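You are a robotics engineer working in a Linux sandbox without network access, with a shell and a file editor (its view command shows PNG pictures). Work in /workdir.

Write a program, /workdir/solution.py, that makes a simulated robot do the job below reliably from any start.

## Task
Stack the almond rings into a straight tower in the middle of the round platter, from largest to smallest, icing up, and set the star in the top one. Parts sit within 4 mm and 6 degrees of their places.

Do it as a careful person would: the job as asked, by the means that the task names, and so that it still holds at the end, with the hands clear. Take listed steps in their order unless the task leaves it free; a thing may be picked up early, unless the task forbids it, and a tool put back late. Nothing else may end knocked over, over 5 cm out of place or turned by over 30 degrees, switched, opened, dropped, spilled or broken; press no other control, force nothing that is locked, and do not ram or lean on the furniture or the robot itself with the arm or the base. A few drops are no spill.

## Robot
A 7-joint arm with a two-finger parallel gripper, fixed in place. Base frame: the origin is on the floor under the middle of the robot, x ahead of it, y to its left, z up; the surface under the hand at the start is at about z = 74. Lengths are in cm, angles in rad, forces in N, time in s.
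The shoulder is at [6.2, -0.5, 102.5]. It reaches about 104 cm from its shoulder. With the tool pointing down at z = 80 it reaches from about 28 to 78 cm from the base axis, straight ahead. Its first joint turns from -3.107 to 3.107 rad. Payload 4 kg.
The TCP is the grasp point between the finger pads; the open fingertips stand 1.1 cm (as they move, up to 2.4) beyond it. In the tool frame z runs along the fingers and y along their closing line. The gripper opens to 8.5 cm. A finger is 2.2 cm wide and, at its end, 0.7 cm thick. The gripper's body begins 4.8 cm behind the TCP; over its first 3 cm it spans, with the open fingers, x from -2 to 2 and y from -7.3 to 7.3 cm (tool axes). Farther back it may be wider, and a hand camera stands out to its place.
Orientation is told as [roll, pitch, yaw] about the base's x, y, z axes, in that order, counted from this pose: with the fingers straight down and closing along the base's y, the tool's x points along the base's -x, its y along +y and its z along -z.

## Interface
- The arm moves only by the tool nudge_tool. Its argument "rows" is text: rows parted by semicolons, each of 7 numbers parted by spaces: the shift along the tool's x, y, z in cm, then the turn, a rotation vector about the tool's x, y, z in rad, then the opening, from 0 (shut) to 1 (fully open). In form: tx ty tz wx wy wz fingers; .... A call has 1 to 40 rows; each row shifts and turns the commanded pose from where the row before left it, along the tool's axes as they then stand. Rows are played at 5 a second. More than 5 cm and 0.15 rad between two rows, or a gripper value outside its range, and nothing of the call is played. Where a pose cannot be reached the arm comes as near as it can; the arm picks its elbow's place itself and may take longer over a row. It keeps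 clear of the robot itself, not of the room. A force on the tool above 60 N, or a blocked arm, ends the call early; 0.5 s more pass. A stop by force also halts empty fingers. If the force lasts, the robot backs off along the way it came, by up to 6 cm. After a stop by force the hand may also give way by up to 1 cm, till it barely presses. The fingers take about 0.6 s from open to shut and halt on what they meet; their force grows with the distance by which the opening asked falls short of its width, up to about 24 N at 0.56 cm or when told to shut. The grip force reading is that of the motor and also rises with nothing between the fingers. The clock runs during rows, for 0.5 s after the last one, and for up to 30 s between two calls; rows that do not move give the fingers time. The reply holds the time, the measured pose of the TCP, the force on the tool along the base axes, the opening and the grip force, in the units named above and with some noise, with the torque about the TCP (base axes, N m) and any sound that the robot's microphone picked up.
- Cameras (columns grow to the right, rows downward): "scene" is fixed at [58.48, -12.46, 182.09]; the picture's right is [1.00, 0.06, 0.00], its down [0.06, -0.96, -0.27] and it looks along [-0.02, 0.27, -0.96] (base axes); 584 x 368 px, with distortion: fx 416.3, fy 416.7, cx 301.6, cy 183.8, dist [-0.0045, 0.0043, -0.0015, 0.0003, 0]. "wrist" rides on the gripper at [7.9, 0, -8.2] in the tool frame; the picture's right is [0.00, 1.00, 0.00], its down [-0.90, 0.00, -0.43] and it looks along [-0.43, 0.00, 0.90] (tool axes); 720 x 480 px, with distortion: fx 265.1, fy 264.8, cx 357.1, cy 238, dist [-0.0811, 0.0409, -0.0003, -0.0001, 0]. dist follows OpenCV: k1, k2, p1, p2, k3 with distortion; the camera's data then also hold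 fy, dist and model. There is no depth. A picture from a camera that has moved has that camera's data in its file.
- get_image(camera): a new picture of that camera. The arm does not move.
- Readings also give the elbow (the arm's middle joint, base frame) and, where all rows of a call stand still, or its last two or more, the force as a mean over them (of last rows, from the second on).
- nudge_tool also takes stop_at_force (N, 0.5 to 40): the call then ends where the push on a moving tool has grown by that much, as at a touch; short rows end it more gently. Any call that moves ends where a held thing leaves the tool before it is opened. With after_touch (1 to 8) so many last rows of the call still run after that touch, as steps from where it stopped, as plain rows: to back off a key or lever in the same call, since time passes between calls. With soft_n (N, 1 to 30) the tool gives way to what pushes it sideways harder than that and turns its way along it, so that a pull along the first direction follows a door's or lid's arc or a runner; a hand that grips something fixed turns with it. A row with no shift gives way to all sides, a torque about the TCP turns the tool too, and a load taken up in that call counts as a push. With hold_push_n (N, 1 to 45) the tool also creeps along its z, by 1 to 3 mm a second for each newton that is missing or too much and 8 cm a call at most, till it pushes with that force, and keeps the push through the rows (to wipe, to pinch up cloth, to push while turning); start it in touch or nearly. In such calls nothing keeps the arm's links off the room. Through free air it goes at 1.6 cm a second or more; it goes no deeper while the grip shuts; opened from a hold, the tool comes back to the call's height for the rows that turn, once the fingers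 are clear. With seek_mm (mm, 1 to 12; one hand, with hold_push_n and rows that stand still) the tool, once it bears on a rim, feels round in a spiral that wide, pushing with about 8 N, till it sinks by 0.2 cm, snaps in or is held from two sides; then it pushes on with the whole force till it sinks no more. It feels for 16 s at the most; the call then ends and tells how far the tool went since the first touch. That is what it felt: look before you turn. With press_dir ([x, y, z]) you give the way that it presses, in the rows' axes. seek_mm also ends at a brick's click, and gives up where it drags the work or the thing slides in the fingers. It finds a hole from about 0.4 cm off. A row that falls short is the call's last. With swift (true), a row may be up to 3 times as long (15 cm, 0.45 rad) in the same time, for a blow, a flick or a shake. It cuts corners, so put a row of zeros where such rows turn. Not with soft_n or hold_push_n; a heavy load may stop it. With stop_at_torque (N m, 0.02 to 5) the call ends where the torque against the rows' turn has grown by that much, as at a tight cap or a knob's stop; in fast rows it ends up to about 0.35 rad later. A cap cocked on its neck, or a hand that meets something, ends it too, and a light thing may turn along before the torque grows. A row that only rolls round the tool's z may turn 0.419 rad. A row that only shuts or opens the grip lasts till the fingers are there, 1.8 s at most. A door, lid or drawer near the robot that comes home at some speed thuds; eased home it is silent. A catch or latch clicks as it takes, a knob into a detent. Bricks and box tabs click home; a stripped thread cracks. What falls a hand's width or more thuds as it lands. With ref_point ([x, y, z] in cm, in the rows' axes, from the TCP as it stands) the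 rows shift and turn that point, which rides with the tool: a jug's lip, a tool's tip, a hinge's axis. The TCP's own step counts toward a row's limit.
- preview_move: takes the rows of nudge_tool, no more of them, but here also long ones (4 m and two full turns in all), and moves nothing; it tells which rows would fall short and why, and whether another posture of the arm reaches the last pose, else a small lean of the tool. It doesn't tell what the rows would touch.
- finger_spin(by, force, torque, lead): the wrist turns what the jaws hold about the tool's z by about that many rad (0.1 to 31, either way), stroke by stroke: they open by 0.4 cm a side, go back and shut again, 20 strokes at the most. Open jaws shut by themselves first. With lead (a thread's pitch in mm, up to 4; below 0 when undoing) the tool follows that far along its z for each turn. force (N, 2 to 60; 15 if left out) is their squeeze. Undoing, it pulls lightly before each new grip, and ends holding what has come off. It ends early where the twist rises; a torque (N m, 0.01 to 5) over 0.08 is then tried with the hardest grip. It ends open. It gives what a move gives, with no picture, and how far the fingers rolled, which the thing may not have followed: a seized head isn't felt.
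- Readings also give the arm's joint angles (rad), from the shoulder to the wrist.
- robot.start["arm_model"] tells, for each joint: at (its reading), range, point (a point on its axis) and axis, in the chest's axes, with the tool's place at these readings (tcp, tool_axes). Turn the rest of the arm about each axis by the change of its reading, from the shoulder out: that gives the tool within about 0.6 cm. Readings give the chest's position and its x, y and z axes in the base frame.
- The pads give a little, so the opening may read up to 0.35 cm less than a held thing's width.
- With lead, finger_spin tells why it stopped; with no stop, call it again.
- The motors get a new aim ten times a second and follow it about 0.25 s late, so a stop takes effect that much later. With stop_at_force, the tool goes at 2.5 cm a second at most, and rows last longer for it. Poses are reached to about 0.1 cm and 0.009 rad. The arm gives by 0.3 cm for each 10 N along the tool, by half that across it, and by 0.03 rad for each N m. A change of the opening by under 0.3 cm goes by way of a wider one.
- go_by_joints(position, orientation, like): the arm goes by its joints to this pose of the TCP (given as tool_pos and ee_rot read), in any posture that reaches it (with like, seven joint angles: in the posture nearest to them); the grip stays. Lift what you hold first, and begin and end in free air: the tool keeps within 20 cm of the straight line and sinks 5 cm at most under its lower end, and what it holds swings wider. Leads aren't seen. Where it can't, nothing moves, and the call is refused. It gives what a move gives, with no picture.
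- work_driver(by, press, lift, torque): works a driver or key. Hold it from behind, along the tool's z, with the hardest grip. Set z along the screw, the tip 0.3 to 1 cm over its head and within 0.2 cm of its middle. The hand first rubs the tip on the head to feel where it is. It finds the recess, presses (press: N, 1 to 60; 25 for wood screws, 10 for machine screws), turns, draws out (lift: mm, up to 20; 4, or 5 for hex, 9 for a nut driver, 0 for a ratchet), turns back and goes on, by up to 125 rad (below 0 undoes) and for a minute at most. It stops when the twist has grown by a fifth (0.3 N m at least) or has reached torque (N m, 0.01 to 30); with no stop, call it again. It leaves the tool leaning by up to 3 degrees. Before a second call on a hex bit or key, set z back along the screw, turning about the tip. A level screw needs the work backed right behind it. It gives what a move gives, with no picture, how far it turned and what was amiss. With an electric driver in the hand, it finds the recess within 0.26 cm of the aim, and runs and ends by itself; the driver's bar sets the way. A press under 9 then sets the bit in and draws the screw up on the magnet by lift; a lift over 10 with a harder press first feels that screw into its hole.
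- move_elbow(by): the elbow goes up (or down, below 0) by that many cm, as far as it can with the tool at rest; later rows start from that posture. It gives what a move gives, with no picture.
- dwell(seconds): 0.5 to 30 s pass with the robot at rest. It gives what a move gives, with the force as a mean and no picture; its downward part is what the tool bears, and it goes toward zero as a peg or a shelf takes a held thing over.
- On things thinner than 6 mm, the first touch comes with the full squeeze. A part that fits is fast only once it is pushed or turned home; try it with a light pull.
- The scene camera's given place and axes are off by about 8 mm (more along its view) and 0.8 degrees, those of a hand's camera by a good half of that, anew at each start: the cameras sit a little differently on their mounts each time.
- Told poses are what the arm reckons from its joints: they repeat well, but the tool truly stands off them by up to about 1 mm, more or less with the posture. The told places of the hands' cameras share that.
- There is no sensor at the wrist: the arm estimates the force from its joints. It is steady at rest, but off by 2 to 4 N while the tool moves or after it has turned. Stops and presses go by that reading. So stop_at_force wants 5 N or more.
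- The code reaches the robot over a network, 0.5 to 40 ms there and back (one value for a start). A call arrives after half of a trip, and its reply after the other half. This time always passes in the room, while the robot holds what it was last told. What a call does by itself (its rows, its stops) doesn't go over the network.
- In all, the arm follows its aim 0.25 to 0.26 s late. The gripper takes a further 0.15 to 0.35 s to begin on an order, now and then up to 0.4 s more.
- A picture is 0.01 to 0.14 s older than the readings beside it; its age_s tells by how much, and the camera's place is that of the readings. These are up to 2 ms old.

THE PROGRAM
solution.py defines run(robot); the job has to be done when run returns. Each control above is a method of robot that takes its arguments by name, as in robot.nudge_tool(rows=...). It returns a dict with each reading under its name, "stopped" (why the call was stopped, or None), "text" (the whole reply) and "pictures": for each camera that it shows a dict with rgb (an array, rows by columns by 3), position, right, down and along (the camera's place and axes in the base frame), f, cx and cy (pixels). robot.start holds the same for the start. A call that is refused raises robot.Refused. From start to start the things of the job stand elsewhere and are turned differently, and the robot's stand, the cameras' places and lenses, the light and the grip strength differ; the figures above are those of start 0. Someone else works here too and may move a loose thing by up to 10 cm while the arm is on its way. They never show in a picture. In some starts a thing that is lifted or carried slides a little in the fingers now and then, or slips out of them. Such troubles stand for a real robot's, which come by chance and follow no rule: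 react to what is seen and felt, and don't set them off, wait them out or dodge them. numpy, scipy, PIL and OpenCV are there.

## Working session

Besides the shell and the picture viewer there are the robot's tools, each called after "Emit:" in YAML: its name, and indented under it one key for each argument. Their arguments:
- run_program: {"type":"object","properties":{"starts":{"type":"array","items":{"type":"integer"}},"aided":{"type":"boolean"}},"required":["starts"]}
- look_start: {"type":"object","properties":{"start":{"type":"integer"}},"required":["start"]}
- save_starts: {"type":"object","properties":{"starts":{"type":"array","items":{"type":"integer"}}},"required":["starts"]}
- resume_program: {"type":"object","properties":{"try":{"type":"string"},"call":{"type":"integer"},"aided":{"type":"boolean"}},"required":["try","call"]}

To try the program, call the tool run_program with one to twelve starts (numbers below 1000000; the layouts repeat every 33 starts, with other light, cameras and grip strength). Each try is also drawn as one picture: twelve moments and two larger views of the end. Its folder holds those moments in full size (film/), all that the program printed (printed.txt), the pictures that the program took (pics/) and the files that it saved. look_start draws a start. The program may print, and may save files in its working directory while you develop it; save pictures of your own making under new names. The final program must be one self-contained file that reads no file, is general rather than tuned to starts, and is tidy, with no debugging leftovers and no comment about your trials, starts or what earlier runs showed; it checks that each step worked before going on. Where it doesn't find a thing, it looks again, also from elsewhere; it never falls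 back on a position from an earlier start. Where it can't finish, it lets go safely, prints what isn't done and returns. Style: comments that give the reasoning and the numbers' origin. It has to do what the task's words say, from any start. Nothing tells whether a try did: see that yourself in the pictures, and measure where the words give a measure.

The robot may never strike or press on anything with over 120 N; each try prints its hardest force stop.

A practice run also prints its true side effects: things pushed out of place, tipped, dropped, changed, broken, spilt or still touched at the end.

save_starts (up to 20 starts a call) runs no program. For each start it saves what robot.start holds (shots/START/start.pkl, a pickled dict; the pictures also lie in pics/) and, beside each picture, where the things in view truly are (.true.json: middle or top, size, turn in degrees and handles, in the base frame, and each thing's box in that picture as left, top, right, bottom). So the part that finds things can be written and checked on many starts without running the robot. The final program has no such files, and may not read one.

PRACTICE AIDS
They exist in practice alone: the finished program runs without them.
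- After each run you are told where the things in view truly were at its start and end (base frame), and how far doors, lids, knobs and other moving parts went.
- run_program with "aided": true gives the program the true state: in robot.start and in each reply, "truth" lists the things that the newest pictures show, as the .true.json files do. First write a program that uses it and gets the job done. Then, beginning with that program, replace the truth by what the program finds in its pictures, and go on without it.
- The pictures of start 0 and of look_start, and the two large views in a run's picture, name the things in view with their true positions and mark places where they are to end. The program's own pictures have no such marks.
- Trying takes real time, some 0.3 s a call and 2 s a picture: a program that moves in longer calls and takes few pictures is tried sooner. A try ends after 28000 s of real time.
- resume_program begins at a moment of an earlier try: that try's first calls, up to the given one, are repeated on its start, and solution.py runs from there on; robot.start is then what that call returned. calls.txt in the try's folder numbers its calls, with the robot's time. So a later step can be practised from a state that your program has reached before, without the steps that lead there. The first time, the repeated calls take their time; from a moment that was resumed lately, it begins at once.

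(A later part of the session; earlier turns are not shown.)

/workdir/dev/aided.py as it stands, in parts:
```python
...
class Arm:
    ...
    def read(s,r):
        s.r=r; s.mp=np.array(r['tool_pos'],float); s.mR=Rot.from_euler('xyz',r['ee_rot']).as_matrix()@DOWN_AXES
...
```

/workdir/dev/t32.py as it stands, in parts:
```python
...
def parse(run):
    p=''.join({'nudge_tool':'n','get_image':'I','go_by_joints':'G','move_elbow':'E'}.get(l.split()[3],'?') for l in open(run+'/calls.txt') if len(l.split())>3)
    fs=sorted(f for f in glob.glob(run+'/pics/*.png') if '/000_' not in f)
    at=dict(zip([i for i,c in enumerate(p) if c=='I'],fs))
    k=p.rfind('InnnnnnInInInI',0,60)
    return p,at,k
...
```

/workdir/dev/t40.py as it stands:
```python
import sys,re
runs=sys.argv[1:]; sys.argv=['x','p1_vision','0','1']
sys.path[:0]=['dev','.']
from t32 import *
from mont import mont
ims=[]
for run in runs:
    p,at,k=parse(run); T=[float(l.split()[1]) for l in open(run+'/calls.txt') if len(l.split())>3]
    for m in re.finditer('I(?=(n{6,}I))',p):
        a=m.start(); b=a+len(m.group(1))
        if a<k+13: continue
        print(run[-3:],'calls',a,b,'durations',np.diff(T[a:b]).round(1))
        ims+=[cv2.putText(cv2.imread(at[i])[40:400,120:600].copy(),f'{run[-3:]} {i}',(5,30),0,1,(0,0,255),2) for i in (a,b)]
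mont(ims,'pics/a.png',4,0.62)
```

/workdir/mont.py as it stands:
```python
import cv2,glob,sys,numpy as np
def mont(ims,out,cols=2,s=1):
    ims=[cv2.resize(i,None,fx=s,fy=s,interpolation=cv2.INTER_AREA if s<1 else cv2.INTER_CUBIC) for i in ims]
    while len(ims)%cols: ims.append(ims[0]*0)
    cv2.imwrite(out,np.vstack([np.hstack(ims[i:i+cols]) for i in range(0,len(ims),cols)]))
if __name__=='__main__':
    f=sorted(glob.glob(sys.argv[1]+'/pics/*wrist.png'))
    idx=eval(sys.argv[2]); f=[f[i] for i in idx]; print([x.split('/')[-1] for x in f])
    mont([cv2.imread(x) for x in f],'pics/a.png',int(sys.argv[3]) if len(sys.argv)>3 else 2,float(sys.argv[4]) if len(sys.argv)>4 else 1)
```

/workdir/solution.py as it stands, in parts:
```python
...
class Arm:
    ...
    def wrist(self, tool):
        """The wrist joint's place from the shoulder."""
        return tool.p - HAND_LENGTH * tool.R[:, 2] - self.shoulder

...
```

```bash
cd /workdir && md5sum solution.py runs/027_start900001/solution.py && grep -c -E "open\(|pickle|truth|CHAOS" solution.py; for d in runs/027_*; do python3 - $d <<'E'
import sys
s=sys.argv[1]
p=''.join({'nudge_tool':'n','get_image':'I','go_by_joints':'G','move_elbow':'E'}.get(l.split()[3],'?') for l in open(f'{s}/calls.txt') if len(l.split())>3)
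print(s[14:],p.replace('nInnnnnInInnnnI','.'))
E
done; python3 dev/t40.py runs/027_*; python3 - <<'E'
import glob,cv2
from mont import mont
mont([cv2.imread(sorted(glob.glob(d+'/pics/*wrist.png'))[-1])[90:350,230:490] for d in sorted(glob.glob('runs/027_*'))],'pics/b.png',6,0.7)
E
```

```text
9e7323ff37cc1fb268e40b2d0e9b8e23  solution.py
9e7323ff37cc1fb268e40b2d0e9b8e23  runs/027_start900001/solution.py
0
1001 GIInInnnnnnInInInInI.nInnnnnnnI.nInInI..........nInnnnnn.nInnnnnInInInnnnIn
161803 GIInInnnnnnInInInInInI..nInInI...........nI.n
2002 GIInInnnnnnInInInInI..nInInI............n
271828 GIInInnnnnnInInInInI..nInInI...........nI.n
3003 GIInInnnnnnInInInInI..nInInI............n
31416 GIInInnnnnnInInInInInI..nInInI.....nI.......n
4004 GIInInnnnnnInInInInI..nInInI...........nI.n
424242 GIInInnnnnnInInInInInI..nInInI...nInnnnnnI.........n
5005 GIInInnnnnnInInInInI..nInInI..........nInnnnnn..n
6006 GIInInnnnnnInInInInI..nInInI.........nInnnnnInInInnnnI..n
8118 GIInInnnnnnInInInInI..nInInI............n
900001 GIInInnnnnnInInInInI..nInInI.......nInnnnnnI.....n
001 calls 36 44 durations [5.5 4.  1.2 1.5 1.1 1.5 2.1]
001 calls 217 225 durations [1.4 4.  1.6 2.1 1.5 1.5 2.7]
242 calls 104 111 durations [3.4 4.  1.1 1.1 1.5 1.9]
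005 calls 207 215 durations [1.4 4.  1.8 2.1 1.6 1.5 2.7]
001 calls 162 169 durations [1.4 4.  2.3 2.2 1.5 2.2]
```

View /workdir/pics/a.png

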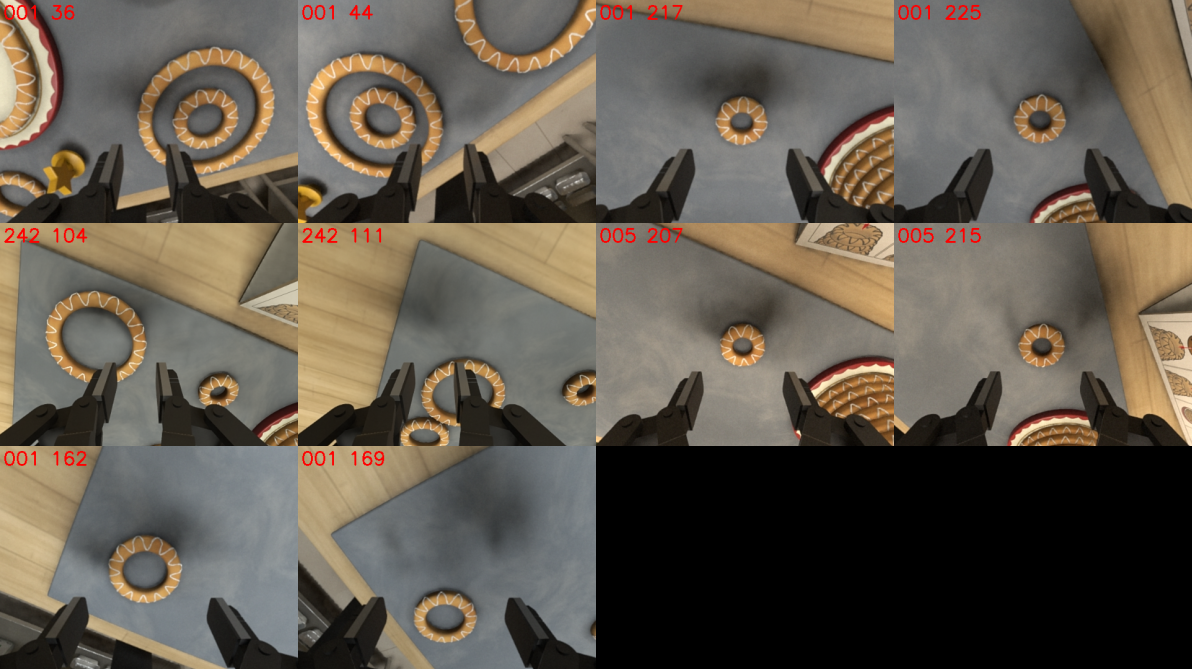

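View /workdir/pics/b.png

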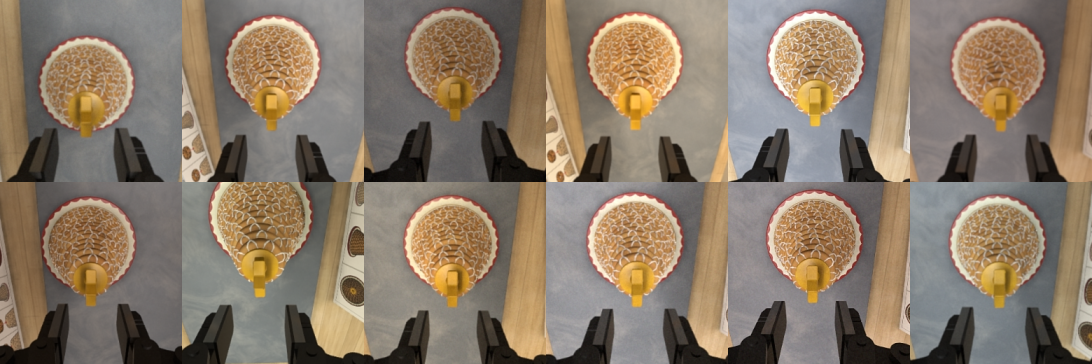

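```bash
cd /workdir && md5sum solution.py dev/v2_final_c.py && ls runs/027 | head -20 && python3 -c "import ast;ast.parse(open('solution.py').read());print('parses')" && grep -nE "open\(|pickle|truth|imwrite|imread|np\.(load|save)" solution.py; wc -l solution.py
```

```text
9e7323ff37cc1fb268e40b2d0e9b8e23  solution.py
9e7323ff37cc1fb268e40b2d0e9b8e23  dev/v2_final_c.py
parses
1563 solution.pyls: cannot access 'runs/027': No such file or directory
```

```bash
cd /workdir && ls; echo ---; ls runs 2>/dev/null | tail -30; echo ---; for f in $(find . -path '*027*' -name 'solution.py' 2>/dev/null); do md5sum $f; done
```

```text
__pycache__
build.sh
dev
lay.py
mont.py
pics
runs
shots
solution.py
start0
---
024_start359
024_start361
024_start365
025_start12345
025_start250007
025_start528
025_start529
025_start54321
025_start553
025_start555
025_start556
025_start560
025_start7001
025_start777777
025_start99991
026_start309
026_start359
026_start7001
027_start1001
027_start161803
027_start2002
027_start271828
027_start3003
027_start31416
027_start4004
027_start424242
027_start5005
027_start6006
027_start8118
027_start900001
---
9e7323ff37cc1fb268e40b2d0e9b8e23  ./runs/027_start5005/solution.py
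9e7323ff37cc1fb268e40b2d0e9b8e23  ./runs/027_start6006/solution.py
9e7323ff37cc1fb268e40b2d0e9b8e23  ./runs/027_start900001/solution.py
9e7323ff37cc1fb268e40b2d0e9b8e23  ./runs/027_start3003/solution.py
9e7323ff37cc1fb268e40b2d0e9b8e23  ./runs/027_start271828/solution.py
9e7323ff37cc1fb268e40b2d0e9b8e23  ./runs/027_start161803/solution.py
9e7323ff37cc1fb268e40b2d0e9b8e23  ./runs/027_start4004/solution.py
9e7323ff37cc1fb268e40b2d0e9b8e23  ./runs/027_start31416/solution.py
9e7323ff37cc1fb268e40b2d0e9b8e23  ./runs/027_start2002/solution.py
9e7323ff37cc1fb268e40b2d0e9b8e23  ./runs/027_start1001/solution.py
9e7323ff37cc1fb268e40b2d0e9b8e23  ./runs/027_start8118/solution.py
9e7323ff37cc1fb268e40b2d0e9b8e23  ./runs/027_start424242/solution.py
```

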